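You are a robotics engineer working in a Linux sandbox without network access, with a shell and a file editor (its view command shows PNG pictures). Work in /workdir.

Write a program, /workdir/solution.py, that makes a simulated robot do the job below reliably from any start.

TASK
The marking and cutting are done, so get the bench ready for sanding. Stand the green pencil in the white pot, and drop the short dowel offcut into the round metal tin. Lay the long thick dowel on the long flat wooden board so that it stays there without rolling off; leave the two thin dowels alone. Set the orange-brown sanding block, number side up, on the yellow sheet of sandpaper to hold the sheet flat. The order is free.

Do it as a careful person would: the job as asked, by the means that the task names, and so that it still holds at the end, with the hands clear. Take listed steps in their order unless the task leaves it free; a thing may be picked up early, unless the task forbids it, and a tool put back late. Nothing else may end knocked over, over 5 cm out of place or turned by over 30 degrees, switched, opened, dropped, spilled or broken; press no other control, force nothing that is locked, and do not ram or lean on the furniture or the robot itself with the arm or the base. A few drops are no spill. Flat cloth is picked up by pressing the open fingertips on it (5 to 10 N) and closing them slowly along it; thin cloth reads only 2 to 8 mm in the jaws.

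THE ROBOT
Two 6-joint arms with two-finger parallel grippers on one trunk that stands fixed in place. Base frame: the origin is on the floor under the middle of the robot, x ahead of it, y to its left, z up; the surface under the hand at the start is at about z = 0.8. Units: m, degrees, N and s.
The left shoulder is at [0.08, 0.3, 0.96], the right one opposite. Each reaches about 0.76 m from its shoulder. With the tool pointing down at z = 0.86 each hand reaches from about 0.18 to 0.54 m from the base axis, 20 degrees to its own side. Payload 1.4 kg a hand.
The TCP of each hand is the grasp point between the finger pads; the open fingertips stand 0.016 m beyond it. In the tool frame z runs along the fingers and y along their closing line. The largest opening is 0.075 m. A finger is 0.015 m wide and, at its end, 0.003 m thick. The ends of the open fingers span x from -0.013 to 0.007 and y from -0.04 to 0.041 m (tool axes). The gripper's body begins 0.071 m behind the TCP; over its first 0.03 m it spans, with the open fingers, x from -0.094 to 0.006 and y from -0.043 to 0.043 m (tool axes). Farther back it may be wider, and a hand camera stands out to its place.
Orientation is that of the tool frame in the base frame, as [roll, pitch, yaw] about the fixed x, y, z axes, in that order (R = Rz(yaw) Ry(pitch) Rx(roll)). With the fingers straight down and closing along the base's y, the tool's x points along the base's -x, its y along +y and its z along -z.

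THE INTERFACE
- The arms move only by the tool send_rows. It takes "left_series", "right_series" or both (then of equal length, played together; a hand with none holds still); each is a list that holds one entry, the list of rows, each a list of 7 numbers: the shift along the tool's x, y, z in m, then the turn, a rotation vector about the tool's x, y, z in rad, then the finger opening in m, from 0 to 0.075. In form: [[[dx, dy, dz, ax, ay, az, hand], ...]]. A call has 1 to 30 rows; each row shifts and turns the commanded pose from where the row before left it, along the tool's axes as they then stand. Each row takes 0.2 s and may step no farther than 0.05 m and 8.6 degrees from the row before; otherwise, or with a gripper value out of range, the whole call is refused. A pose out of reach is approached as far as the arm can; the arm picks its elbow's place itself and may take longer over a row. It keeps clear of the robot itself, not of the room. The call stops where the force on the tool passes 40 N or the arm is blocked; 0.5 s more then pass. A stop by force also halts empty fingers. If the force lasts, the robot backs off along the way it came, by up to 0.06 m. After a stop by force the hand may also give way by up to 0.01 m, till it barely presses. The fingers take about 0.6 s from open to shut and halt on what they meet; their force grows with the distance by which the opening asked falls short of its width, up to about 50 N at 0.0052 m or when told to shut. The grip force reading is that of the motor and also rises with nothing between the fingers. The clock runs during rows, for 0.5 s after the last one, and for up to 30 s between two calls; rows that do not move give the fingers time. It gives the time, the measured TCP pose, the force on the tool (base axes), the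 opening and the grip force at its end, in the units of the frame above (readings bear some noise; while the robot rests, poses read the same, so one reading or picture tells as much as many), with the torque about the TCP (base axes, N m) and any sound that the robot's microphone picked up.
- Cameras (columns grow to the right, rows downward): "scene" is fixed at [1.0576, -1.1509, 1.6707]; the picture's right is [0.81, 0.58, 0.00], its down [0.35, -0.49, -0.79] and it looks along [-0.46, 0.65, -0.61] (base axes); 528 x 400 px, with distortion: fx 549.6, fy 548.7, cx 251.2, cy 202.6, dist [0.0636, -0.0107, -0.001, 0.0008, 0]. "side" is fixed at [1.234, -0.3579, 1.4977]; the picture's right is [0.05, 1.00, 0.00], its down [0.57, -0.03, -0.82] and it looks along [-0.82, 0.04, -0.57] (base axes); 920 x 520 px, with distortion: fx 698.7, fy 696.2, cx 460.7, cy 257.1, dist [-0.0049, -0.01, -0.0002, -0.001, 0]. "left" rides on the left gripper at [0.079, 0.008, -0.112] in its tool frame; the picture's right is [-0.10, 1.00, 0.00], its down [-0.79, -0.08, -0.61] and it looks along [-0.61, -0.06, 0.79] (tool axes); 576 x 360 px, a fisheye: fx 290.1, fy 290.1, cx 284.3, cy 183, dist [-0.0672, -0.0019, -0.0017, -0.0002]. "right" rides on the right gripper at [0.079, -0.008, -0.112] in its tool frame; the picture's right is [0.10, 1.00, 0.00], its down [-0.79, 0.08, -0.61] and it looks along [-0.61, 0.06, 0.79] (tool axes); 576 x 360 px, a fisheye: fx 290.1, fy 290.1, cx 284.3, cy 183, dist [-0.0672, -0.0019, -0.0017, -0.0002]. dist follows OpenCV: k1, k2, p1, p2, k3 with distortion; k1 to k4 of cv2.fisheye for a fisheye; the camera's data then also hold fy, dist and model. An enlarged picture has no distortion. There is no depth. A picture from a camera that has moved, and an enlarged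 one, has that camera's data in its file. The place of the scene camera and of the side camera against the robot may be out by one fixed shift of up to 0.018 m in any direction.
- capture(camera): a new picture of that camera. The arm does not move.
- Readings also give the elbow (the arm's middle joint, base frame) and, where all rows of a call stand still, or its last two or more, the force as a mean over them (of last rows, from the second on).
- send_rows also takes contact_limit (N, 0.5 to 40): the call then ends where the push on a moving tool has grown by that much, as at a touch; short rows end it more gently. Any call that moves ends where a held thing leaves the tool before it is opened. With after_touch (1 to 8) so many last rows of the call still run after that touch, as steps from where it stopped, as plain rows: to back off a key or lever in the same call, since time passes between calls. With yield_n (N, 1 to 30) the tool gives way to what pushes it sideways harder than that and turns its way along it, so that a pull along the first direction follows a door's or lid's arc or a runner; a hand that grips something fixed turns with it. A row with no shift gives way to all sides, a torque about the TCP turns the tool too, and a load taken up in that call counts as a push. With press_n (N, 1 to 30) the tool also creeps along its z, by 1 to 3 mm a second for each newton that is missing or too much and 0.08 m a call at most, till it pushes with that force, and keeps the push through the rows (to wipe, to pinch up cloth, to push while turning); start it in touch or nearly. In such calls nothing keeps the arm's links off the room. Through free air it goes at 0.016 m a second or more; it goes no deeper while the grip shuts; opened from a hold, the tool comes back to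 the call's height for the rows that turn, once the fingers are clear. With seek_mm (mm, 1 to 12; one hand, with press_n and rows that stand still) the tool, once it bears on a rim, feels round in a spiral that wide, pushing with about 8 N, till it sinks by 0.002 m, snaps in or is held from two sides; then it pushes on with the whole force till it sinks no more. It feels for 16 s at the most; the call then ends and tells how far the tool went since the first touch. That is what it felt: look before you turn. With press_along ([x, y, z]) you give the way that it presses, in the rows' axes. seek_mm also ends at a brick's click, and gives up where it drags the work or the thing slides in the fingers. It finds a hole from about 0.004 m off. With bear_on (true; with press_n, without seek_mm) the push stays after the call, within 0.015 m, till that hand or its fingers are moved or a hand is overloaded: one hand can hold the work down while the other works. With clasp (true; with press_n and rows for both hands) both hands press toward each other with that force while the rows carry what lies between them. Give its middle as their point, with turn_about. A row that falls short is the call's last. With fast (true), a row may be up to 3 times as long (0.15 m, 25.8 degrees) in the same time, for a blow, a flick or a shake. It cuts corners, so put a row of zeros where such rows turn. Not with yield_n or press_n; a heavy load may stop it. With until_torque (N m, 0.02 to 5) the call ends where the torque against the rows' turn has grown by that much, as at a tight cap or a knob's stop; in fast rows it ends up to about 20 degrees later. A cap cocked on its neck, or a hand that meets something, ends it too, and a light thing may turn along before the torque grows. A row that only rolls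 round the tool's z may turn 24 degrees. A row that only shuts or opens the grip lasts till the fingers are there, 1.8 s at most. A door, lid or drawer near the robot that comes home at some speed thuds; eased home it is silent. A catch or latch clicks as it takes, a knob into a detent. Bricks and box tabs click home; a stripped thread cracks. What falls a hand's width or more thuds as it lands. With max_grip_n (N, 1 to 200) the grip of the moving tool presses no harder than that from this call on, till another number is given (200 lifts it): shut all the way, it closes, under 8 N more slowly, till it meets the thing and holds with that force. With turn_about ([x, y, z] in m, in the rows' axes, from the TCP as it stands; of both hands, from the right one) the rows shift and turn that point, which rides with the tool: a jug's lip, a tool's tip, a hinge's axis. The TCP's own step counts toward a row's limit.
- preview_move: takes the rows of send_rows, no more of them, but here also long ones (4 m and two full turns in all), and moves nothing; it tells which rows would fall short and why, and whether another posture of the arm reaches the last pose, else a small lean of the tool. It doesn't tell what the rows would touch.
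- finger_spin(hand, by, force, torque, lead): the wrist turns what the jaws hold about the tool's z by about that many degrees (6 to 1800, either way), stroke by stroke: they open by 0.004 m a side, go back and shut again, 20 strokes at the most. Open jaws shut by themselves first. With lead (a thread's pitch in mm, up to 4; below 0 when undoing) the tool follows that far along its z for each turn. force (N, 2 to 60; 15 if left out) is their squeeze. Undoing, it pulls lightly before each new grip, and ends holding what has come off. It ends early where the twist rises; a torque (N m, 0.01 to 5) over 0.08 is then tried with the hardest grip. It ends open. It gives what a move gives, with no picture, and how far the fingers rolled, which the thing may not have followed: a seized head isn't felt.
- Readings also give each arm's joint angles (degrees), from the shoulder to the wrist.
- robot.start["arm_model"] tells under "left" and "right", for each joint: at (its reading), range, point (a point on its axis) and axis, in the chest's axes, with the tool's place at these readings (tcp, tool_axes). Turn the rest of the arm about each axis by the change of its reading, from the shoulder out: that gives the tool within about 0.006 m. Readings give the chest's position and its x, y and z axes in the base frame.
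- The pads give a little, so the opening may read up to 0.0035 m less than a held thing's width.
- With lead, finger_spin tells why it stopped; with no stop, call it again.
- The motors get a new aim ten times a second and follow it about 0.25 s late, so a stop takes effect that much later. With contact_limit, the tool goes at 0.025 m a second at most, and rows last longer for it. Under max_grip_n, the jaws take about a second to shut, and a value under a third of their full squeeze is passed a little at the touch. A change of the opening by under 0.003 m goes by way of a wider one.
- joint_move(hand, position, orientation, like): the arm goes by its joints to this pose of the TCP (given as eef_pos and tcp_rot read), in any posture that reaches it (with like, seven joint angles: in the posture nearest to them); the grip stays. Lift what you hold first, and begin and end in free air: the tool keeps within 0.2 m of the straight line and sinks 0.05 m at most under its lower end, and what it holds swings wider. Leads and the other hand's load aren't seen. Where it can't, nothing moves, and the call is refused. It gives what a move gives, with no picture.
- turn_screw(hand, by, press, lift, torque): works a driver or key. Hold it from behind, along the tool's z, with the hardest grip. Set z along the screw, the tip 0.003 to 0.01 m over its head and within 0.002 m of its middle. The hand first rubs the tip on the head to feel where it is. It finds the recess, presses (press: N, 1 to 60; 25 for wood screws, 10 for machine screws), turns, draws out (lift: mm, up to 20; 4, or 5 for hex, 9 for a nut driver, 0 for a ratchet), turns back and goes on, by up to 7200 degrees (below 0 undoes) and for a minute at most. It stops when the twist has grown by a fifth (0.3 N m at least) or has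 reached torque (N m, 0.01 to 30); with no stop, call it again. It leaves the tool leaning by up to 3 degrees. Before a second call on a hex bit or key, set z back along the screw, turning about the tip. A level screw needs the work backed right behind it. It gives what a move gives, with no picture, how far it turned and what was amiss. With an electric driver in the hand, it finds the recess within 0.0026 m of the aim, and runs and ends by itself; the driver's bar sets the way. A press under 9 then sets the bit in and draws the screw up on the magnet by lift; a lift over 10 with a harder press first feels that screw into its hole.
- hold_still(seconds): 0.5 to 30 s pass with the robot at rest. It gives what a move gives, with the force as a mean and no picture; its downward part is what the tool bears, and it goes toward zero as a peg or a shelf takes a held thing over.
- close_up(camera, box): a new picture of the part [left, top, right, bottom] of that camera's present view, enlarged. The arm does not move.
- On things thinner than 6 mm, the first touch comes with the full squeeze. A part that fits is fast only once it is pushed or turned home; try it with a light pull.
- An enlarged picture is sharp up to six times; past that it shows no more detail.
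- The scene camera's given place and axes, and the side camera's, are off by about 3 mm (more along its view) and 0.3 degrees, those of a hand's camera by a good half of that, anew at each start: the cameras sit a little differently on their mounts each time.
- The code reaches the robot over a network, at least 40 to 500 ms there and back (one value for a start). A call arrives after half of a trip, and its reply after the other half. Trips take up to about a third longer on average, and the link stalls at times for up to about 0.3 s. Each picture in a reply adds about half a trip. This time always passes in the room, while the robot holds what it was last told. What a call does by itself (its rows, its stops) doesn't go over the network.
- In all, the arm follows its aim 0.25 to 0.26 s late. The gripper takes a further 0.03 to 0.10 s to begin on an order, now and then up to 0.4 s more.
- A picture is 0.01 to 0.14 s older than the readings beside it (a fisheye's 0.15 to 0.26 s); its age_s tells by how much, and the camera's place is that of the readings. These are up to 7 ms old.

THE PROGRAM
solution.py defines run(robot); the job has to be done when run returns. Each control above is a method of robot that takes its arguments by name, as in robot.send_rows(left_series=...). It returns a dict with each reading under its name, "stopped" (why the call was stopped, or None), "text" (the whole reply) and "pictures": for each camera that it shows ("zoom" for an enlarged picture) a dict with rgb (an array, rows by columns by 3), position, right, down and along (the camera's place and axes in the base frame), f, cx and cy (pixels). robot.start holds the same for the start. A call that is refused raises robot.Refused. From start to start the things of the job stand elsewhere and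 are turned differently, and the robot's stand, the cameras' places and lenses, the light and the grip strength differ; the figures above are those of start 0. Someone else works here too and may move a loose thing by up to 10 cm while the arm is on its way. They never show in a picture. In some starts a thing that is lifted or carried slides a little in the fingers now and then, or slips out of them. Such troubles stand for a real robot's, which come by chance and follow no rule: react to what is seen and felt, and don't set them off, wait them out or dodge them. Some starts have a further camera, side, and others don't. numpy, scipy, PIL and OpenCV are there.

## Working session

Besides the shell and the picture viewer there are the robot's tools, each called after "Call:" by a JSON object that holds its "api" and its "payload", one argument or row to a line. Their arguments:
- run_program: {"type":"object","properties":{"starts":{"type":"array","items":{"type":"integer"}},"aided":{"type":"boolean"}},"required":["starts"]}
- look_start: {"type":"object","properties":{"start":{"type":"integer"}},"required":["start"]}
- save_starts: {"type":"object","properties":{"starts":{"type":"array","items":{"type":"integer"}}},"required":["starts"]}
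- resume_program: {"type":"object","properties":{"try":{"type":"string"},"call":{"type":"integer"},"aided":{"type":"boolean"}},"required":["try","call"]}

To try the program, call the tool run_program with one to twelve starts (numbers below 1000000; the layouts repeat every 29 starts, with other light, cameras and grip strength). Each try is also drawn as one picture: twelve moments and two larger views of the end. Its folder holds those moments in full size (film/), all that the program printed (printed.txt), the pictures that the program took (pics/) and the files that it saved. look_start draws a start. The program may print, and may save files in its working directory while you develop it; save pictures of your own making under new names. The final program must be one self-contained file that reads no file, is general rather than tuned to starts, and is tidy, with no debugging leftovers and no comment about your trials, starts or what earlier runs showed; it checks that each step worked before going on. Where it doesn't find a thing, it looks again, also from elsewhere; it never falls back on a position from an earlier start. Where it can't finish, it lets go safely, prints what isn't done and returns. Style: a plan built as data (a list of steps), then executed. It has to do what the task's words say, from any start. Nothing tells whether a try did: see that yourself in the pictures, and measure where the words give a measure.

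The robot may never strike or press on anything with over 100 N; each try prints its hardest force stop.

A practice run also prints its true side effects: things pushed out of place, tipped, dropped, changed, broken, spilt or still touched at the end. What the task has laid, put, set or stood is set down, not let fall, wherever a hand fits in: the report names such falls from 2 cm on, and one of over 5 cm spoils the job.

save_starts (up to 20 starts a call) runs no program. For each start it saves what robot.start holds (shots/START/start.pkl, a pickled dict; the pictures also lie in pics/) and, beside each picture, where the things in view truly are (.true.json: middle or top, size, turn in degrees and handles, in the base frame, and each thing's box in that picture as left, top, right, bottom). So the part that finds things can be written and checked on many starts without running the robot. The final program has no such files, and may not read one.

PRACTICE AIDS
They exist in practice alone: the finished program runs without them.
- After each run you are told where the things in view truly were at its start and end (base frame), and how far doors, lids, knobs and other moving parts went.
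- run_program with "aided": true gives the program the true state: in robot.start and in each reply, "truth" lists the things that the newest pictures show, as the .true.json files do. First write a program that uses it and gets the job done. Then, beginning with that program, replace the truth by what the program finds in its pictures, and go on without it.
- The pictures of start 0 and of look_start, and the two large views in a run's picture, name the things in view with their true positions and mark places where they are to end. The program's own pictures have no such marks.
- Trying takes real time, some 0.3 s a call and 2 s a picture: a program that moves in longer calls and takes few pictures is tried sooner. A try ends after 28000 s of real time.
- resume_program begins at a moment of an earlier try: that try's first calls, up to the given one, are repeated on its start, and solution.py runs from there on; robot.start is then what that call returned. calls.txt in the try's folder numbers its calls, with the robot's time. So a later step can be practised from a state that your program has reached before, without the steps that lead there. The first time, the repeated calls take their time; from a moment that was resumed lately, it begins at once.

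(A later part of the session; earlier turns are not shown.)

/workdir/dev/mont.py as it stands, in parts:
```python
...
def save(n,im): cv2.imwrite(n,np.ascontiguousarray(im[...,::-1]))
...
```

Call:
{"api": "run_program", "payload": {
  "starts": [403,404,405,406,407,408,409,410,411,412,413,414]
}}

```text
start 403: the program ran to its end; ended at 443 s after 232 calls; force stops 0; side effects: none; picture: runs/051_start403/film.png
truly, at the start (base frame, m): pencil middle [0.456, -0.341, 0.804], turned 100.0 degrees; pen pot middle [0.501, -0.674, 0.85], turned 143.0 degrees; dowel end middle [0.551, -0.482, 0.815], turned 37.0 degrees; scrap tin middle [0.571, -0.369, 0.835], turned 12.0 degrees; thick four-spot dowel middle [0.387, -0.355, 0.816], turned 91.0 degrees; backer board top top [0.281, -0.382, 0.838], turned 93.0 degrees; coarse sanding block middle [0.568, 0.092, 0.816], turned -151.0 degrees; sandpaper sheet middle [0.52, -0.16, 0.8], its own corners [[0.599, -0.204, 0.8], [0.579, -0.091, 0.8], [0.441, -0.115, 0.8], [0.461, -0.229, 0.8]], 100% lying open; tape measure middle [0.29, 0.27, 0.833], turned 110.0 degrees; sander switch middle [0.401, 0.457, 0.887], slid to 0.0 (shut 0.0, open 0.016); palm sander middle [0.365, 0.474, 0.867], turned 164.0 degrees; battery pack middle [0.289, 0.518, 0.885], turned 162.0 degrees; fine sanding block middle [0.65, 0.28, 0.816], turned 82.0 degrees; backer board middle [0.281, -0.382, 0.819], turned 93.0 degrees; cordless drill middle [0.349, -0.908, 0.936], turned -62.0 degrees; drill direction switch middle [0.351, -0.9, 0.962], slid to 0.006 (shut -0.006, open 0.006)
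truly, at the end (base frame, m): pencil middle [0.514, -0.686, 0.882], turned 129.0 degrees; pen pot middle [0.501, -0.674, 0.85], turned 143.0 degrees; dowel end middle [0.579, -0.372, 0.819], turned 19.0 degrees; scrap tin middle [0.571, -0.369, 0.835], turned 12.0 degrees; thick four-spot dowel middle [0.279, -0.379, 0.854], turned 93.0 degrees; backer board top top [0.281, -0.382, 0.838], turned 93.0 degrees; coarse sanding block middle [0.528, -0.157, 0.816], turned -172.0 degrees; sandpaper sheet middle [0.528, -0.159, 0.8], its own corners [[0.604, -0.209, 0.8], [0.591, -0.094, 0.8], [0.452, -0.11, 0.801], [0.465, -0.225, 0.8]], 100% lying open; tape measure middle [0.29, 0.27, 0.833], turned 110.0 degrees; sander switch middle [0.401, 0.457, 0.887], slid to 0.0 (shut 0.0, open 0.016); backer board middle [0.281, -0.382, 0.819], turned 93.0 degrees; palm sander middle [0.365, 0.474, 0.867], turned 164.0 degrees; battery pack middle [0.289, 0.518, 0.885], turned 162.0 degrees; fine sanding block middle [0.65, 0.28, 0.816], turned 82.0 degrees
truly, parts that move: sander switch slides from 0 (shut) to 16 (open) mm: 0 at the start, 0 to 0 on the way, 0 at the end; drill direction switch slides from -6 (shut) to 6 (open) mm: 6 at the start, 6 to 6 on the way, 6 at the end; drill speed switch slides from 0 (shut) to 14 (open) mm: 0 at the start, 0 to 0 on the way, 0 at the end; drill trigger slides from 0 (shut) to 10 (open) mm: -0 at the start, -0 to -0 on the way, -0 at the end; drill chuck turns from 0 (shut) to 360 (open) degrees: 0 at the start, 0 to 0 on the way, 0 at the end
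The bench is ready for sanding.

start 404: the program ran to its end; ended at 420 s after 185 calls; force stops 0; side effects: none; picture: runs/051_start404/film.png
truly, at the start (base frame, m): pencil middle [0.608, -0.507, 0.804], turned 27.0 degrees; pen pot middle [0.543, -0.696, 0.85], turned 75.0 degrees; dowel end middle [0.625, -0.626, 0.815], turned -61.0 degrees; scrap tin middle [0.579, -0.353, 0.835], turned 151.0 degrees; thick four-spot dowel middle [0.45, -0.43, 0.816], turned 90.0 degrees; backer board top top [0.331, -0.432, 0.838], turned 93.0 degrees; coarse sanding block middle [0.609, 0.037, 0.816], turned 79.0 degrees; sandpaper sheet middle [0.57, -0.21, 0.8], its own corners [[0.649, -0.254, 0.8], [0.629, -0.141, 0.8], [0.491, -0.165, 0.8], [0.511, -0.279, 0.8]], 100% lying open; tape measure middle [0.34, 0.22, 0.833], turned 110.0 degrees; palm sander middle [0.415, 0.424, 0.867], turned 164.0 degrees; battery pack middle [0.339, 0.468, 0.885], turned 162.0 degrees; backer board middle [0.331, -0.432, 0.819], turned 93.0 degrees; fine sanding block middle [0.7, 0.23, 0.816], turned 82.0 degrees; cordless drill middle [0.399, -0.958, 0.936], turned -62.0 degrees; battery pack middle [0.398, -0.956, 0.823], turned -62.0 degrees; drill direction switch middle [0.401, -0.95, 0.962], slid to 0.006 (shut -0.006, open 0.006)
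truly, at the end (base frame, m): pencil middle [0.543, -0.678, 0.882], turned -84.0 degrees; pen pot middle [0.543, -0.696, 0.85], turned 75.0 degrees; dowel end middle [0.569, -0.33, 0.82], turned -153.0 degrees; scrap tin middle [0.579, -0.353, 0.835], turned 151.0 degrees; thick four-spot dowel middle [0.329, -0.427, 0.854], turned 93.0 degrees; backer board top top [0.331, -0.432, 0.838], turned 93.0 degrees; coarse sanding block middle [0.563, -0.21, 0.816], turned 10.0 degrees; sandpaper sheet middle [0.57, -0.21, 0.8], its own corners [[0.649, -0.255, 0.8], [0.629, -0.141, 0.8], [0.491, -0.165, 0.801], [0.511, -0.279, 0.8]], 100% lying open; tape measure middle [0.34, 0.22, 0.833], turned 110.0 degrees; sander switch middle [0.451, 0.407, 0.887], slid to 0.0 (shut 0.0, open 0.016); palm sander middle [0.415, 0.424, 0.867], turned 164.0 degrees; backer board middle [0.331, -0.432, 0.819], turned 93.0 degrees
truly, parts that move: drill direction switch slides from -6 (shut) to 6 (open) mm: 6 at the start, 6 to 6 on the way, 6 at the end; drill trigger slides from 0 (shut) to 10 (open) mm: -0 at the start, -0 to -0 on the way, -0 at the end; sander switch slides from 0 (shut) to 16 (open) mm: 0 at the start, 0 to 0 on the way, 0 at the end; spare bar clamp release lever turns from 0 (shut) to 22 (open) degrees: -0 at the start, -0 to -0 on the way, -0 at the end; spare bar clamp trigger turns from 0 (shut) to 24 (open) degrees: -0 at the start, -0 to -0 on the way, -0 at the end; drill speed switch slides from 0 (shut) to 14 (open) mm: 0 at the start, 0 to 0 on the way, 0 at the end
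The bench is ready for sanding.

start 405: the program ran to its end; ended at 361 s after 181 calls; force stops 0; side effects: none; picture: runs/051_start405/film.png
truly, at the start (base frame, m): pencil middle [0.501, -0.429, 0.804], turned 85.0 degrees; pen pot middle [0.644, -0.598, 0.85], turned 96.0 degrees; dowel end middle [0.571, -0.594, 0.815], turned 84.0 degrees; scrap tin middle [0.619, -0.363, 0.835], turned 53.0 degrees; thick four-spot dowel middle [0.45, -0.38, 0.816], turned 90.0 degrees; backer board top top [0.331, -0.382, 0.838], turned 93.0 degrees; coarse sanding block middle [0.526, 0.036, 0.816], turned 90.0 degrees; sandpaper sheet middle [0.57, -0.16, 0.8], its own corners [[0.649, -0.204, 0.8], [0.629, -0.091, 0.8], [0.491, -0.115, 0.8], [0.511, -0.229, 0.8]], 100% lying open; tape measure middle [0.34, 0.27, 0.833], turned 110.0 degrees; sander switch middle [0.451, 0.457, 0.887], slid to 0.0 (shut 0.0, open 0.016); palm sander middle [0.415, 0.474, 0.867], turned 164.0 degrees; battery pack middle [0.339, 0.518, 0.885], turned 162.0 degrees; backer board middle [0.331, -0.382, 0.819], turned 93.0 degrees; fine sanding block middle [0.7, 0.28, 0.816], turned 82.0 degrees; cordless drill middle [0.399, -0.908, 0.936], turned -62.0 degrees; battery pack middle [0.398, -0.906, 0.823], turned -62.0 degrees
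truly, at the end (base frame, m): pencil middle [0.663, -0.601, 0.884], turned 2.0 degrees; pen pot middle [0.644, -0.598, 0.85], turned 96.0 degrees; dowel end middle [0.615, -0.366, 0.819], turned 84.0 degrees; scrap tin middle [0.619, -0.363, 0.835], turned 53.0 degrees; thick four-spot dowel middle [0.332, -0.381, 0.854], turned 93.0 degrees; backer board top top [0.331, -0.382, 0.838], turned 93.0 degrees; coarse sanding block middle [0.589, -0.158, 0.816], turned 9.0 degrees; sandpaper sheet middle [0.589, -0.157, 0.8], its own corners [[0.667, -0.202, 0.8], [0.648, -0.089, 0.8], [0.51, -0.112, 0.801], [0.529, -0.225, 0.8]], 100% lying open; tape measure middle [0.34, 0.27, 0.833], turned 110.0 degrees; backer board middle [0.331, -0.382, 0.819], turned 93.0 degrees; sander switch middle [0.451, 0.457, 0.887], slid to 0.0 (shut 0.0, open 0.016); battery pack middle [0.339, 0.518, 0.885], turned 162.0 degrees; palm sander middle [0.415, 0.474, 0.867], turned 164.0 degrees
truly, parts that move: sander switch slides from 0 (shut) to 16 (open) mm: 0 at the start, 0 to 0 on the way, 0 at the end; drill direction switch slides from -6 (shut) to 6 (open) mm: 6 at the start, 6 to 6 on the way, 6 at the end; drill trigger slides from 0 (shut) to 10 (open) mm: -0 at the start, -0 to -0 on the way, -0 at the end; spare bar clamp release lever turns from 0 (shut) to 22 (open) degrees: -0 at the start, -0 to -0 on the way, -0 at the end; drill speed switch slides from 0 (shut) to 14 (open) mm: 0 at the start, 0 to 0 on the way, 0 at the end; spare bar clamp trigger turns from 0 (shut) to 24 (open) degrees: -0 at the start, -0 to -0 on the way, -0 at the end
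The bench is ready for sanding.

start 406: the program ran to its end; ended at 320 s after 180 calls; force stops 0; side effects: none; picture: runs/051_start406/film.png
truly, at the start (base frame, m): pencil middle [0.525, -0.286, 0.804], turned -82.0 degrees; pen pot middle [0.561, -0.638, 0.85], turned -158.0 degrees; dowel end middle [0.548, -0.509, 0.815], turned -111.0 degrees; scrap tin middle [0.623, -0.327, 0.835], turned -22.0 degrees; thick four-spot dowel middle [0.45, -0.33, 0.816], turned 90.0 degrees; backer board top top [0.331, -0.332, 0.838], turned 93.0 degrees; coarse sanding block middle [0.553, 0.095, 0.816], turned 18.0 degrees; sandpaper sheet middle [0.57, -0.11, 0.8], its own corners [[0.649, -0.154, 0.8], [0.629, -0.041, 0.8], [0.491, -0.065, 0.8], [0.511, -0.179, 0.8]], 100% lying open; tape measure middle [0.34, 0.32, 0.833], turned 110.0 degrees; sander switch middle [0.451, 0.507, 0.887], slid to 0.0 (shut 0.0, open 0.016); palm sander middle [0.415, 0.524, 0.867], turned 164.0 degrees; battery pack middle [0.339, 0.568, 0.885], turned 162.0 degrees; fine sanding block middle [0.7, 0.33, 0.816], turned 82.0 degrees; cordless drill middle [0.399, -0.858, 0.936], turned -62.0 degrees; battery pack middle [0.398, -0.856, 0.823], turned -62.0 degrees; drill direction switch middle [0.401, -0.85, 0.962], slid to 0.006 (shut -0.006, open 0.006)
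truly, at the end (base frame, m): pencil middle [0.578, -0.636, 0.882], turned 180.0 degrees; pen pot middle [0.561, -0.638, 0.85], turned -158.0 degrees; dowel end middle [0.646, -0.34, 0.819], turned -101.0 degrees; scrap tin middle [0.623, -0.327, 0.835], turned -22.0 degrees; thick four-spot dowel middle [0.331, -0.331, 0.854], turned 93.0 degrees; backer board top top [0.331, -0.332, 0.838], turned 93.0 degrees; coarse sanding block middle [0.568, -0.11, 0.816], turned 10.0 degrees; sandpaper sheet middle [0.57, -0.11, 0.8], its own corners [[0.649, -0.155, 0.8], [0.629, -0.041, 0.8], [0.491, -0.065, 0.801], [0.511, -0.179, 0.8]], 100% lying open; tape measure middle [0.34, 0.32, 0.833], turned 110.0 degrees; backer board middle [0.331, -0.332, 0.819], turned 93.0 degrees; sander switch middle [0.451, 0.507, 0.887], slid to 0.0 (shut 0.0, open 0.016); battery pack middle [0.339, 0.568, 0.885], turned 162.0 degrees; palm sander middle [0.415, 0.524, 0.867], turned 164.0 degrees
truly, parts that move: sander switch slides from 0 (shut) to 16 (open) mm: 0 at the start, 0 to 0 on the way, 0 at the end; drill direction switch slides from -6 (shut) to 6 (open) mm: 6 at the start, 6 to 6 on the way, 6 at the end; drill speed switch slides from 0 (shut) to 14 (open) mm: 0 at the start, 0 to 0 on the way, 0 at the end; drill chuck turns from 0 (shut) to 360 (open) degrees: 0 at the start, 0 to 0 on the way, 0 at the end; spare bar clamp release lever turns from 0 (shut) to 22 (open) degrees: -0 at the start, -0 to -0 on the way, -0 at the end; spare bar clamp trigger turns from 0 (shut) to 24 (open) degrees: -0 at the start, -0 to -0 on the way, -0 at the end
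The bench is ready for sanding.

start 407: the program ran to its end; ended at 389 s after 179 calls; force stops 0; side effects: none; picture: runs/051_start407/film.png
truly, at the start (base frame, m): pencil middle [0.52, -0.36, 0.804], turned 90.0 degrees; pen pot middle [0.648, -0.51, 0.85], turned -112.0 degrees; dowel end middle [0.67, -0.424, 0.815], turned 175.0 degrees; scrap tin middle [0.62, -0.252, 0.835], turned -135.0 degrees; thick four-spot dowel middle [0.45, -0.33, 0.816], turned 90.0 degrees; backer board top top [0.331, -0.332, 0.838], turned 93.0 degrees; coarse sanding block middle [0.551, 0.134, 0.816], turned 5.0 degrees; sandpaper sheet middle [0.57, -0.11, 0.8], its own corners [[0.649, -0.154, 0.8], [0.629, -0.041, 0.8], [0.491, -0.065, 0.8], [0.511, -0.179, 0.8]], 100% lying open; tape measure middle [0.34, 0.32, 0.833], turned 110.0 degrees; sander switch middle [0.451, 0.507, 0.887], slid to 0.0 (shut 0.0, open 0.016); palm sander middle [0.415, 0.524, 0.867], turned 164.0 degrees; battery pack middle [0.339, 0.568, 0.885], turned 162.0 degrees; cordless drill middle [0.399, -0.858, 0.936], turned -62.0 degrees; battery pack middle [0.398, -0.856, 0.823], turned -62.0 degrees; drill direction switch middle [0.401, -0.85, 0.962], slid to 0.006 (shut -0.006, open 0.006); fine sanding block middle [0.7, 0.33, 0.816], turned 82.0 degrees
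truly, at the end (base frame, m): pencil middle [0.666, -0.513, 0.882], turned 169.0 degrees; pen pot middle [0.648, -0.51, 0.85], turned -112.0 degrees; dowel end middle [0.596, -0.248, 0.82], turned -86.0 degrees; scrap tin middle [0.62, -0.252, 0.835], turned -135.0 degrees; thick four-spot dowel middle [0.332, -0.331, 0.854], turned 93.0 degrees; backer board top top [0.331, -0.332, 0.838], turned 93.0 degrees; coarse sanding block middle [0.568, -0.111, 0.816], turned -20.0 degrees; sandpaper sheet middle [0.57, -0.11, 0.8], its own corners [[0.649, -0.154, 0.8], [0.629, -0.041, 0.8], [0.491, -0.065, 0.8], [0.511, -0.179, 0.8]], 100% lying open; tape measure middle [0.34, 0.32, 0.833], turned 110.0 degrees; backer board middle [0.331, -0.332, 0.819], turned 93.0 degrees; sander switch middle [0.451, 0.507, 0.887], slid to 0.0 (shut 0.0, open 0.016); palm sander middle [0.415, 0.524, 0.867], turned 164.0 degrees
truly, parts that move: sander switch slides from 0 (shut) to 16 (open) mm: 0 at the start, 0 to 0 on the way, 0 at the end; drill direction switch slides from -6 (shut) to 6 (open) mm: 6 at the start, 6 to 6 on the way, 6 at the end; drill speed switch slides from 0 (shut) to 14 (open) mm: 0 at the start, 0 to 0 on the way, 0 at the end; spare bar clamp release lever turns from 0 (shut) to 22 (open) degrees: -0 at the start, -0 to -0 on the way, -0 at the end; spare bar clamp trigger turns from 0 (shut) to 24 (open) degrees: -0 at the start, -0 to -0 on the way, -0 at the end
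The bench is ready for sanding.

start 408: the program ran to its end; ended at 357 s after 191 calls; force stops 0; side effects: none; picture: runs/051_start408/film.png
truly, at the start (base frame, m): pencil middle [0.53, -0.292, 0.804], turned -91.0 degrees; pen pot middle [0.607, -0.566, 0.85], turned -43.0 degrees; dowel end middle [0.622, -0.398, 0.815], turned 8.0 degrees; scrap tin middle [0.652, -0.274, 0.835], turned 149.0 degrees; thick four-spot dowel middle [0.45, -0.28, 0.816], turned 90.0 degrees; backer board top top [0.331, -0.282, 0.838], turned 93.0 degrees; coarse sanding block middle [0.645, 0.124, 0.816], turned -69.0 degrees; sandpaper sheet middle [0.57, -0.06, 0.8], its own corners [[0.649, -0.104, 0.8], [0.629, 0.009, 0.8], [0.491, -0.015, 0.8], [0.511, -0.129, 0.8]], 100% lying open; tape measure middle [0.34, 0.37, 0.833], turned 110.0 degrees; sander switch middle [0.451, 0.557, 0.887], slid to 0.0 (shut 0.0, open 0.016); cordless drill middle [0.399, -0.808, 0.936], turned -62.0 degrees; battery pack middle [0.398, -0.806, 0.823], turned -62.0 degrees; drill direction switch middle [0.401, -0.8, 0.962], slid to 0.006 (shut -0.006, open 0.006); palm sander middle [0.415, 0.574, 0.867], turned 164.0 degrees; drill trigger middle [0.406, -0.822, 0.95], slid to -0.0 (shut 0.0, open 0.01); fine sanding block middle [0.7, 0.38, 0.816], turned 82.0 degrees
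truly, at the end (base frame, m): pencil middle [0.59, -0.558, 0.884], turned 154.0 degrees; pen pot middle [0.607, -0.566, 0.85], turned -43.0 degrees; dowel end middle [0.674, -0.289, 0.82], turned 56.0 degrees; scrap tin middle [0.652, -0.274, 0.835], turned 149.0 degrees; thick four-spot dowel middle [0.33, -0.282, 0.854], turned 93.0 degrees; backer board top top [0.331, -0.282, 0.838], turned 93.0 degrees; coarse sanding block middle [0.583, -0.062, 0.816], turned 0.0 degrees; sandpaper sheet middle [0.561, -0.065, 0.8], its own corners [[0.638, -0.112, 0.8], [0.622, 0.002, 0.8], [0.483, -0.018, 0.8], [0.5, -0.132, 0.8]], 100% lying open; tape measure middle [0.34, 0.37, 0.833], turned 110.0 degrees; backer board middle [0.331, -0.282, 0.819], turned 93.0 degrees; palm sander middle [0.415, 0.574, 0.867], turned 164.0 degrees
truly, parts that move: sander switch slides from 0 (shut) to 16 (open) mm: 0 at the start, 0 to 0 on the way, 0 at the end; drill direction switch slides from -6 (shut) to 6 (open) mm: 6 at the start, 6 to 6 on the way, 6 at the end; drill trigger slides from 0 (shut) to 10 (open) mm: -0 at the start, -0 to -0 on the way, -0 at the end; drill speed switch slides from 0 (shut) to 14 (open) mm: 0 at the start, 0 to 0 on the way, 0 at the end; spare bar clamp release lever turns from 0 (shut) to 22 (open) degrees: -0 at the start, -0 to -0 on the way, -0 at the end; spare bar clamp trigger turns from 0 (shut) to 24 (open) degrees: -0 at the start, -0 to -0 on the way, -0 at the end; drill chuck turns from 0 (shut) to 360 (open) degrees: 0 at the start, 0 to 0 on the way, 0 at the end; spare bar clamp sliding jaw slides from 0 (shut) to 155 (open) mm: 35 at the start, 35 to 35 on the way, 35 at the end
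The bench is ready for sanding.

start 409: the program ran to its end; ended at 360 s after 174 calls; force stops 0; side effects: none; picture: runs/051_start409/film.png
truly, at the start (base frame, m): pencil middle [0.452, -0.45, 0.804], turned -78.0 degrees; pen pot middle [0.48, -0.685, 0.85], turned -99.0 degrees; dowel end middle [0.59, -0.559, 0.815], turned -86.0 degrees; scrap tin middle [0.547, -0.447, 0.835], turned 172.0 degrees; thick four-spot dowel middle [0.4, -0.43, 0.816], turned 90.0 degrees; backer board top top [0.281, -0.432, 0.838], turned 93.0 degrees; coarse sanding block middle [0.531, -0.033, 0.816], turned 36.0 degrees; sandpaper sheet middle [0.52, -0.21, 0.8], its own corners [[0.599, -0.254, 0.8], [0.579, -0.141, 0.8], [0.441, -0.165, 0.8], [0.461, -0.279, 0.8]], 100% lying open; sander switch middle [0.401, 0.407, 0.887], slid to 0.0 (shut 0.0, open 0.016); tape measure middle [0.29, 0.22, 0.833], turned 110.0 degrees; palm sander middle [0.365, 0.424, 0.867], turned 164.0 degrees; battery pack middle [0.289, 0.468, 0.885], turned 162.0 degrees; backer board middle [0.281, -0.432, 0.819], turned 93.0 degrees; fine sanding block middle [0.65, 0.23, 0.816], turned 82.0 degrees; cordless drill middle [0.349, -0.958, 0.936], turned -62.0 degrees; battery pack middle [0.348, -0.956, 0.823], turned -62.0 degrees
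truly, at the end (base frame, m): pencil middle [0.466, -0.672, 0.883], turned 135.0 degrees; pen pot middle [0.48, -0.685, 0.85], turned -98.0 degrees; dowel end middle [0.544, -0.422, 0.825], turned -169.0 degrees; scrap tin middle [0.547, -0.447, 0.835], turned 172.0 degrees; thick four-spot dowel middle [0.28, -0.432, 0.854], turned 93.0 degrees; backer board top top [0.281, -0.432, 0.838], turned 93.0 degrees; coarse sanding block middle [0.521, -0.21, 0.816], turned 10.0 degrees; sandpaper sheet middle [0.52, -0.21, 0.8], its own corners [[0.598, -0.255, 0.8], [0.579, -0.141, 0.8], [0.441, -0.166, 0.801], [0.461, -0.279, 0.8]], 100% lying open; sander switch middle [0.401, 0.407, 0.887], slid to 0.0 (shut 0.0, open 0.016); battery pack middle [0.289, 0.468, 0.885], turned 162.0 degrees; tape measure middle [0.29, 0.22, 0.833], turned 110.0 degrees; palm sander middle [0.365, 0.424, 0.867], turned 164.0 degrees; backer board middle [0.281, -0.432, 0.819], turned 93.0 degrees; fine sanding block middle [0.65, 0.23, 0.816], turned 82.0 degrees
truly, parts that move: sander switch slides from 0 (shut) to 16 (open) mm: 0 at the start, 0 to 0 on the way, 0 at the end; drill direction switch slides from -6 (shut) to 6 (open) mm: 6 at the start, 6 to 6 on the way, 6 at the end; drill speed switch slides from 0 (shut) to 14 (open) mm: 0 at the start, 0 to 0 on the way, 0 at the end; drill trigger slides from 0 (shut) to 10 (open) mm: -0 at the start, -0 to -0 on the way, -0 at the end
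The bench is ready for sanding.

start 410: the program ran to its end; ended at 382 s after 174 calls; force stops 0; side effects: none; picture: runs/051_start410/film.png
truly, at the start (base frame, m): pencil middle [0.466, -0.316, 0.804], turned -90.0 degrees; pen pot middle [0.539, -0.66, 0.85], turned 46.0 degrees; dowel end middle [0.525, -0.365, 0.815], turned 159.0 degrees; scrap tin middle [0.603, -0.263, 0.835], turned -56.0 degrees; thick four-spot dowel middle [0.4, -0.33, 0.816], turned 90.0 degrees; backer board top top [0.281, -0.332, 0.838], turned 93.0 degrees; coarse sanding block middle [0.473, 0.158, 0.816], turned 4.0 degrees; sandpaper sheet middle [0.52, -0.11, 0.8], its own corners [[0.599, -0.154, 0.8], [0.579, -0.041, 0.8], [0.441, -0.065, 0.8], [0.461, -0.179, 0.8]], 100% lying open; tape measure middle [0.29, 0.32, 0.833], turned 110.0 degrees; backer board middle [0.281, -0.332, 0.819], turned 93.0 degrees; sander switch middle [0.401, 0.507, 0.887], slid to 0.0 (shut 0.0, open 0.016); palm sander middle [0.365, 0.524, 0.867], turned 164.0 degrees; fine sanding block middle [0.65, 0.33, 0.816], turned 82.0 degrees; battery pack middle [0.289, 0.568, 0.885], turned 162.0 degrees; thin dowel middle [0.697, -0.24, 0.808], turned 90.0 degrees; thin dowel middle [0.736, -0.27, 0.808], turned 90.0 degrees
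truly, at the end (base frame, m): pencil middle [0.521, -0.662, 0.882], turned 7.0 degrees; pen pot middle [0.539, -0.66, 0.85], turned 46.0 degrees; dowel end middle [0.616, -0.269, 0.819], turned -121.0 degrees; scrap tin middle [0.603, -0.263, 0.835], turned -56.0 degrees; thick four-spot dowel middle [0.282, -0.333, 0.854], turned 93.0 degrees; backer board top top [0.281, -0.332, 0.838], turned 93.0 degrees; coarse sanding block middle [0.52, -0.107, 0.816], turned -10.0 degrees; sandpaper sheet middle [0.52, -0.11, 0.8], its own corners [[0.599, -0.155, 0.8], [0.579, -0.041, 0.8], [0.441, -0.065, 0.8], [0.461, -0.179, 0.8]], 100% lying open; tape measure middle [0.29, 0.32, 0.833], turned 110.0 degrees; backer board middle [0.281, -0.332, 0.819], turned 93.0 degrees; sander switch middle [0.401, 0.507, 0.887], slid to 0.0 (shut 0.0, open 0.016); palm sander middle [0.365, 0.524, 0.867], turned 164.0 degrees; battery pack middle [0.289, 0.568, 0.885], turned 162.0 degrees; fine sanding block middle [0.65, 0.33, 0.816], turned 82.0 degrees
truly, parts that move: sander switch slides from 0 (shut) to 16 (open) mm: 0 at the start, 0 to 0 on the way, 0 at the end; drill direction switch slides from -6 (shut) to 6 (open) mm: 6 at the start, 6 to 6 on the way, 6 at the end; drill speed switch slides from 0 (shut) to 14 (open) mm: 0 at the start, 0 to 0 on the way, 0 at the end; drill chuck turns from 0 (shut) to 360 (open) degrees: 0 at the start, 0 to 0 on the way, 0 at the end; spare bar clamp release lever turns from 0 (shut) to 22 (open) degrees: -0 at the start, -0 to -0 on the way, -0 at the end; spare bar clamp trigger turns from 0 (shut) to 24 (open) degrees: -0 at the start, -0 to -0 on the way, -0 at the end
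The bench is ready for sanding.

start 411: the program ran to its end; ended at 373 s after 192 calls; force stops 0; side effects: none; picture: runs/051_start411/film.png
truly, at the start (base frame, m): pencil middle [0.54, -0.43, 0.804], turned -101.0 degrees; pen pot middle [0.579, -0.671, 0.85], turned 146.0 degrees; dowel end middle [0.675, -0.527, 0.815], turned 1.0 degrees; scrap tin middle [0.65, -0.366, 0.835], turned -120.0 degrees; thick four-spot dowel middle [0.45, -0.38, 0.816], turned 90.0 degrees; backer board top top [0.331, -0.382, 0.838], turned 93.0 degrees; coarse sanding block middle [0.546, 0.065, 0.816], turned -72.0 degrees; sandpaper sheet middle [0.57, -0.16, 0.8], its own corners [[0.649, -0.204, 0.8], [0.629, -0.091, 0.8], [0.491, -0.115, 0.8], [0.511, -0.229, 0.8]], 100% lying open; tape measure middle [0.34, 0.27, 0.833], turned 110.0 degrees; sander switch middle [0.451, 0.457, 0.887], slid to 0.0 (shut 0.0, open 0.016); palm sander middle [0.415, 0.474, 0.867], turned 164.0 degrees; battery pack middle [0.339, 0.518, 0.885], turned 162.0 degrees; backer board middle [0.331, -0.382, 0.819], turned 93.0 degrees; fine sanding block middle [0.7, 0.28, 0.816], turned 82.0 degrees; cordless drill middle [0.399, -0.908, 0.936], turned -62.0 degrees; battery pack middle [0.398, -0.906, 0.823], turned -62.0 degrees
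truly, at the end (base frame, m): pencil middle [0.588, -0.688, 0.883], turned -55.0 degrees; pen pot middle [0.579, -0.671, 0.85], turned 146.0 degrees; dowel end middle [0.642, -0.362, 0.819], turned 9.0 degrees; scrap tin middle [0.65, -0.366, 0.835], turned -120.0 degrees; thick four-spot dowel middle [0.331, -0.382, 0.854], turned 93.0 degrees; backer board top top [0.331, -0.382, 0.838], turned 93.0 degrees; coarse sanding block middle [0.564, -0.144, 0.816], turned -30.0 degrees; sandpaper sheet middle [0.569, -0.159, 0.8], its own corners [[0.648, -0.204, 0.8], [0.628, -0.091, 0.8], [0.49, -0.115, 0.8], [0.511, -0.228, 0.8]], 100% lying open; tape measure middle [0.34, 0.27, 0.833], turned 110.0 degrees; backer board middle [0.331, -0.382, 0.819], turned 93.0 degrees; sander switch middle [0.451, 0.457, 0.887], slid to 0.0 (shut 0.0, open 0.016); battery pack middle [0.339, 0.518, 0.885], turned 162.0 degrees; palm sander middle [0.415, 0.474, 0.867], turned 164.0 degrees
truly, parts that move: sander switch slides from 0 (shut) to 16 (open) mm: 0 at the start, 0 to 0 on the way, 0 at the end; drill direction switch slides from -6 (shut) to 6 (open) mm: 6 at the start, 6 to 6 on the way, 6 at the end; spare bar clamp release lever turns from 0 (shut) to 22 (open) degrees: -0 at the start, -0 to -0 on the way, -0 at the end; drill speed switch slides from 0 (shut) to 14 (open) mm: 0 at the start, 0 to 0 on the way, 0 at the end; drill trigger slides from 0 (shut) to 10 (open) mm: -0 at the start, -0 to -0 on the way, -0 at the end
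The bench is ready for sanding.

start 412: the program ran to its end; ended at 532 s after 230 calls; force stops 0; side effects: none; picture: runs/051_start412/film.png
truly, at the start (base frame, m): pencil middle [0.57, -0.41, 0.804], turned 90.0 degrees; pen pot middle [0.638, -0.644, 0.85], turned 31.0 degrees; dowel end middle [0.643, -0.517, 0.815], turned 57.0 degrees; scrap tin middle [0.657, -0.343, 0.835], turned 28.0 degrees; thick four-spot dowel middle [0.495, -0.283, 0.816], turned 92.0 degrees; backer board top top [0.381, -0.382, 0.838], turned 93.0 degrees; coarse sanding block middle [0.694, 0.007, 0.816], turned 89.0 degrees; sandpaper sheet middle [0.62, -0.16, 0.8], its own corners [[0.699, -0.204, 0.8], [0.679, -0.091, 0.8], [0.541, -0.115, 0.8], [0.561, -0.229, 0.8]], 100% lying open; tape measure middle [0.39, 0.27, 0.833], turned 110.0 degrees; sander switch middle [0.501, 0.457, 0.887], slid to 0.0 (shut 0.0, open 0.016); palm sander middle [0.465, 0.474, 0.867], turned 164.0 degrees; battery pack middle [0.389, 0.518, 0.885], turned 162.0 degrees; backer board middle [0.381, -0.382, 0.819], turned 93.0 degrees; fine sanding block middle [0.75, 0.28, 0.816], turned 82.0 degrees; cordless drill middle [0.449, -0.908, 0.936], turned -62.0 degrees; battery pack middle [0.448, -0.906, 0.823], turned -62.0 degrees
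truly, at the end (base frame, m): pencil middle [0.639, -0.646, 0.895], turned 169.0 degrees; pen pot middle [0.638, -0.644, 0.85], turned 31.0 degrees; dowel end middle [0.678, -0.356, 0.819], turned 88.0 degrees; scrap tin middle [0.657, -0.343, 0.835], turned 28.0 degrees; thick four-spot dowel middle [0.38, -0.381, 0.854], turned 93.0 degrees; backer board top top [0.381, -0.382, 0.838], turned 93.0 degrees; coarse sanding block middle [0.617, -0.159, 0.816], turned 10.0 degrees; sandpaper sheet middle [0.62, -0.16, 0.8], its own corners [[0.699, -0.205, 0.8], [0.679, -0.091, 0.8], [0.541, -0.115, 0.801], [0.561, -0.229, 0.8]], 100% lying open; tape measure middle [0.39, 0.27, 0.833], turned 110.0 degrees; backer board middle [0.381, -0.382, 0.819], turned 93.0 degrees; battery pack middle [0.389, 0.518, 0.885], turned 162.0 degrees; sander switch middle [0.501, 0.457, 0.887], slid to 0.0 (shut 0.0, open 0.016); palm sander middle [0.465, 0.474, 0.867], turned 164.0 degrees
truly, parts that move: sander switch slides from 0 (shut) to 16 (open) mm: 0 at the start, 0 to 0 on the way, 0 at the end; drill direction switch slides from -6 (shut) to 6 (open) mm: 6 at the start, 6 to 6 on the way, 6 at the end; drill speed switch slides from 0 (shut) to 14 (open) mm: 0 at the start, 0 to 0 on the way, 0 at the end; spare bar clamp release lever turns from 0 (shut) to 22 (open) degrees: -0 at the start, -0 to -0 on the way, -0 at the end; drill chuck turns from 0 (shut) to 360 (open) degrees: 0 at the start, 0 to 0 on the way, 0 at the end
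The bench is ready for sanding.

start 413: the program ran to its end; ended at 370 s after 187 calls; force stops 0; side effects: coarse sanding block was let fall 2 cm into its place; picture: runs/051_start413/film.png
truly, at the start (base frame, m): pencil middle [0.484, -0.411, 0.804], turned 74.0 degrees; pen pot middle [0.549, -0.708, 0.85], turned 169.0 degrees; dowel end middle [0.536, -0.529, 0.815], turned 25.0 degrees; scrap tin middle [0.593, -0.436, 0.835], turned 179.0 degrees; thick four-spot dowel middle [0.4, -0.43, 0.816], turned 90.0 degrees; backer board top top [0.281, -0.432, 0.838], turned 93.0 degrees; coarse sanding block middle [0.496, 0.008, 0.816], turned 11.0 degrees; sandpaper sheet middle [0.52, -0.21, 0.8], its own corners [[0.599, -0.254, 0.8], [0.579, -0.141, 0.8], [0.441, -0.165, 0.8], [0.461, -0.279, 0.8]], 100% lying open; sander switch middle [0.401, 0.407, 0.887], slid to 0.0 (shut 0.0, open 0.016); tape measure middle [0.29, 0.22, 0.833], turned 110.0 degrees; palm sander middle [0.365, 0.424, 0.867], turned 164.0 degrees; battery pack middle [0.289, 0.468, 0.885], turned 162.0 degrees; backer board middle [0.281, -0.432, 0.819], turned 93.0 degrees; fine sanding block middle [0.65, 0.23, 0.816], turned 82.0 degrees; cordless drill middle [0.349, -0.958, 0.936], turned -62.0 degrees; battery pack middle [0.348, -0.956, 0.823], turned -62.0 degrees
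truly, at the end (base frame, m): pencil middle [0.542, -0.691, 0.882], turned -76.0 degrees; pen pot middle [0.549, -0.708, 0.85], turned 169.0 degrees; dowel end middle [0.603, -0.443, 0.819], turned 116.0 degrees; scrap tin middle [0.593, -0.436, 0.835], turned 179.0 degrees; thick four-spot dowel middle [0.281, -0.433, 0.854], turned 93.0 degrees; backer board top top [0.281, -0.432, 0.838], turned 93.0 degrees; coarse sanding block middle [0.533, -0.209, 0.816], turned 12.0 degrees; sandpaper sheet middle [0.532, -0.212, 0.8], its own corners [[0.613, -0.253, 0.8], [0.588, -0.141, 0.8], [0.452, -0.171, 0.801], [0.477, -0.283, 0.8]], 100% lying open; sander switch middle [0.401, 0.407, 0.887], slid to 0.0 (shut 0.0, open 0.016); battery pack middle [0.289, 0.468, 0.885], turned 162.0 degrees; tape measure middle [0.29, 0.22, 0.833], turned 110.0 degrees; palm sander middle [0.365, 0.424, 0.867], turned 164.0 degrees; backer board middle [0.281, -0.432, 0.819], turned 93.0 degrees; fine sanding block middle [0.65, 0.23, 0.816], turned 82.0 degrees
truly, parts that move: sander switch slides from 0 (shut) to 16 (open) mm: 0 at the start, 0 to 0 on the way, 0 at the end; drill direction switch slides from -6 (shut) to 6 (open) mm: 6 at the start, 6 to 6 on the way, 6 at the end; drill speed switch slides from 0 (shut) to 14 (open) mm: 0 at the start, 0 to 0 on the way, 0 at the end; drill trigger slides from 0 (shut) to 10 (open) mm: -0 at the start, -0 to -0 on the way, -0 at the end; spare bar clamp release lever turns from 0 (shut) to 22 (open) degrees: -0 at the start, -0 to -0 on the way, -0 at the end
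The bench is ready for sanding.

start 414: the program ran to its end; ended at 313 s after 176 calls; force stops 0; side effects: none; picture: runs/051_start414/film.png
truly, at the start (base frame, m): pencil middle [0.51, -0.346, 0.804], turned -74.0 degrees; pen pot middle [0.648, -0.613, 0.85], turned 61.0 degrees; dowel end middle [0.661, -0.405, 0.815], turned 97.0 degrees; scrap tin middle [0.616, -0.257, 0.835], turned -21.0 degrees; thick four-spot dowel middle [0.45, -0.33, 0.816], turned 90.0 degrees; backer board top top [0.331, -0.332, 0.838], turned 93.0 degrees; coarse sanding block middle [0.582, 0.129, 0.816], turned 102.0 degrees; sandpaper sheet middle [0.57, -0.11, 0.8], its own corners [[0.649, -0.154, 0.8], [0.629, -0.041, 0.8], [0.491, -0.065, 0.8], [0.511, -0.179, 0.8]], 100% lying open; tape measure middle [0.34, 0.32, 0.833], turned 110.0 degrees; sander switch middle [0.451, 0.507, 0.887], slid to 0.0 (shut 0.0, open 0.016); palm sander middle [0.415, 0.524, 0.867], turned 164.0 degrees; battery pack middle [0.339, 0.568, 0.885], turned 162.0 degrees; cordless drill middle [0.399, -0.858, 0.936], turned -62.0 degrees; fine sanding block middle [0.7, 0.33, 0.816], turned 82.0 degrees; battery pack middle [0.398, -0.856, 0.823], turned -62.0 degrees; drill direction switch middle [0.401, -0.85, 0.962], slid to 0.006 (shut -0.006, open 0.006)
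truly, at the end (base frame, m): pencil middle [0.655, -0.629, 0.882], turned 114.0 degrees; pen pot middle [0.648, -0.613, 0.85], turned 61.0 degrees; dowel end middle [0.609, -0.25, 0.819], turned 99.0 degrees; scrap tin middle [0.616, -0.257, 0.835], turned -21.0 degrees; thick four-spot dowel middle [0.332, -0.331, 0.854], turned 93.0 degrees; backer board top top [0.331, -0.332, 0.838], turned 93.0 degrees; coarse sanding block middle [0.564, -0.107, 0.816], turned 170.0 degrees; sandpaper sheet middle [0.57, -0.11, 0.8], its own corners [[0.649, -0.154, 0.8], [0.629, -0.041, 0.8], [0.491, -0.065, 0.8], [0.511, -0.178, 0.8]], 100% lying open; tape measure middle [0.34, 0.32, 0.833], turned 110.0 degrees; backer board middle [0.331, -0.332, 0.819], turned 93.0 degrees; sander switch middle [0.451, 0.507, 0.887], slid to 0.0 (shut 0.0, open 0.016); battery pack middle [0.339, 0.568, 0.885], turned 162.0 degrees; palm sander middle [0.415, 0.524, 0.867], turned 164.0 degrees
truly, parts that move: sander switch slides from 0 (shut) to 16 (open) mm: 0 at the start, 0 to 0 on the way, 0 at the end; drill direction switch slides from -6 (shut) to 6 (open) mm: 6 at the start, 6 to 6 on the way, 6 at the end; drill trigger slides from 0 (shut) to 10 (open) mm: -0 at the start, -0 to -0 on the way, -0 at the end; drill speed switch slides from 0 (shut) to 14 (open) mm: 0 at the start, 0 to 0 on the way, 0 at the end; spare bar clamp release lever turns from 0 (shut) to 22 (open) degrees: -0 at the start, -0 to -0 on the way, -0 at the end; spare bar clamp trigger turns from 0 (shut) to 24 (open) degrees: -0 at the start, -0 to -0 on the way, -0 at the end; spare bar clamp sliding jaw slides from 0 (shut) to 155 (open) mm: 35 at the start, 35 to 35 on the way, 35 at the end
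The bench is ready for sanding.
```

```bash
cd /workdir && cmp solution.py dev/final_e.py && echo same && wc -l solution.py && ls runs | grep '^051' && ls runs/051_start413 && grep -nE "open\(|pickle|truth|imwrite|start [0-9]|trial" solution.py | head
```

```text
same
1894 solution.py
051_start403
051_start404
051_start405
051_start406
051_start407
051_start408
051_start409
051_start410
051_start411
051_start412
051_start413
051_start414
calls.txt
film
film.png
pics
printed.txt
solution.py
```

```bash
cd /workdir && ls runs/051_start413/film runs/051_start413/pics | head -60; python3 -c "
from PIL import Image
print(Image.open('runs/051_start413/film.png').size)"; for s in 403 404 405 406 407 408 409 410 411 412 413 414; do echo == $s; tail -n 3 runs/051_start$s/printed.txt; done
```

```text
runs/051_start413/film:
00_0s.png
01_37s.png
02_79s.png
03_116s.png
04_145s.png
05_190s.png
06_256s.png
07_309s.png
08_328s.png
09_354s.png
10_367s.png
11_370s.png

runs/051_start413/pics:
000_left.json
000_left.png
000_right.json
000_right.png
000_scene.json
000_scene.png
000_side.json
000_side.png
006_scene.json
006_scene.png
007_side.json
007_side.png
011_left.json
011_left.png
014_left.json
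014_left.png
018_right.json
018_right.png
021_right.json
021_right.png
024_right.json
024_right.png
026_scene.json
026_scene.png
030_right.json
030_right.png
031_scene.json
031_scene.png
033_right.json
033_right.png
034_scene.json
034_scene.png
036_right.json
036_right.png
037_scene.json
037_scene.png
046_right.json
046_right.png
049_right.json
049_right.png
050_scene.json
050_scene.png
053_right.json
053_right.png
062_right.json
(1280, 1000)
== 403
The bench is ready for sanding.
== 404
The bench is ready for sanding.
== 405
The bench is ready for sanding.
== 406
The bench is ready for sanding.
== 407
The bench is ready for sanding.
== 408
The bench is ready for sanding.
== 409
The bench is ready for sanding.
== 410
The bench is ready for sanding.
== 411
The bench is ready for sanding.
== 412
The bench is ready for sanding.
== 413
The bench is ready for sanding.
== 414
The bench is ready for sanding.
```

View /workdir/runs/051_start413/film.png

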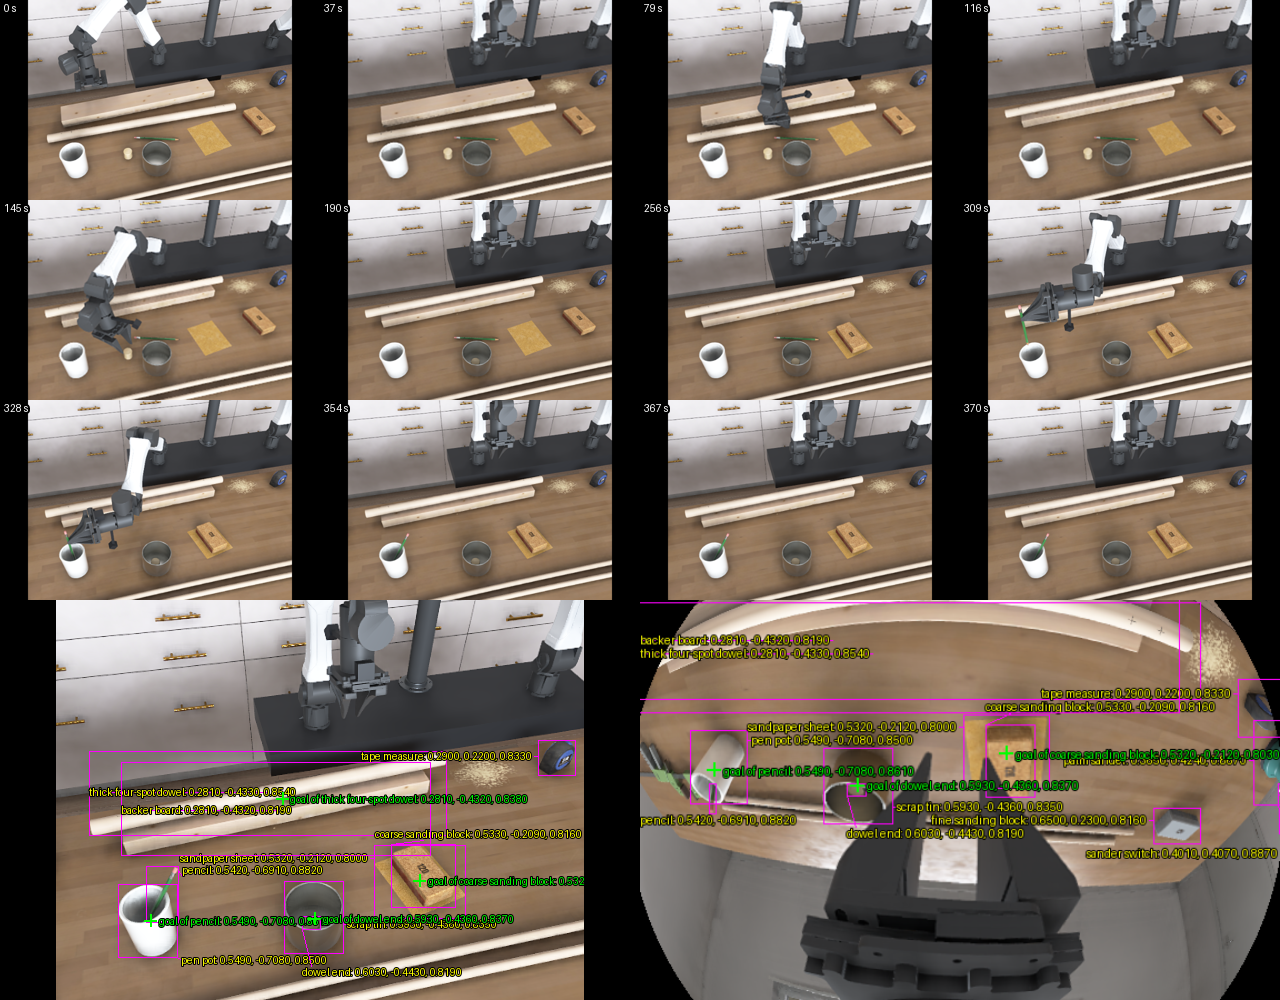

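```bash
cd /workdir && python3 -c "
from PIL import Image, ImageDraw
import glob
W,H=528,400
M=Image.new('RGB',(W*3,H*2))
M2=Image.new('RGB',(W*3,H*2))
for i,s in enumerate(range(403,415)):
    f=sorted(glob.glob(f'runs/051_start{s}/film/*.png'))[-1]
    im=Image.open(f).convert('RGB').resize((W,H))
    ImageDraw.Draw(im).text((4,4),str(s),fill=(255,0,0))
    (M if i<6 else M2).paste(im,((i%3)*W,((i%6)//3)*H))
M.save('dev/end_a.png');M2.save('dev/end_b.png')"
```

```text
(no output)
```

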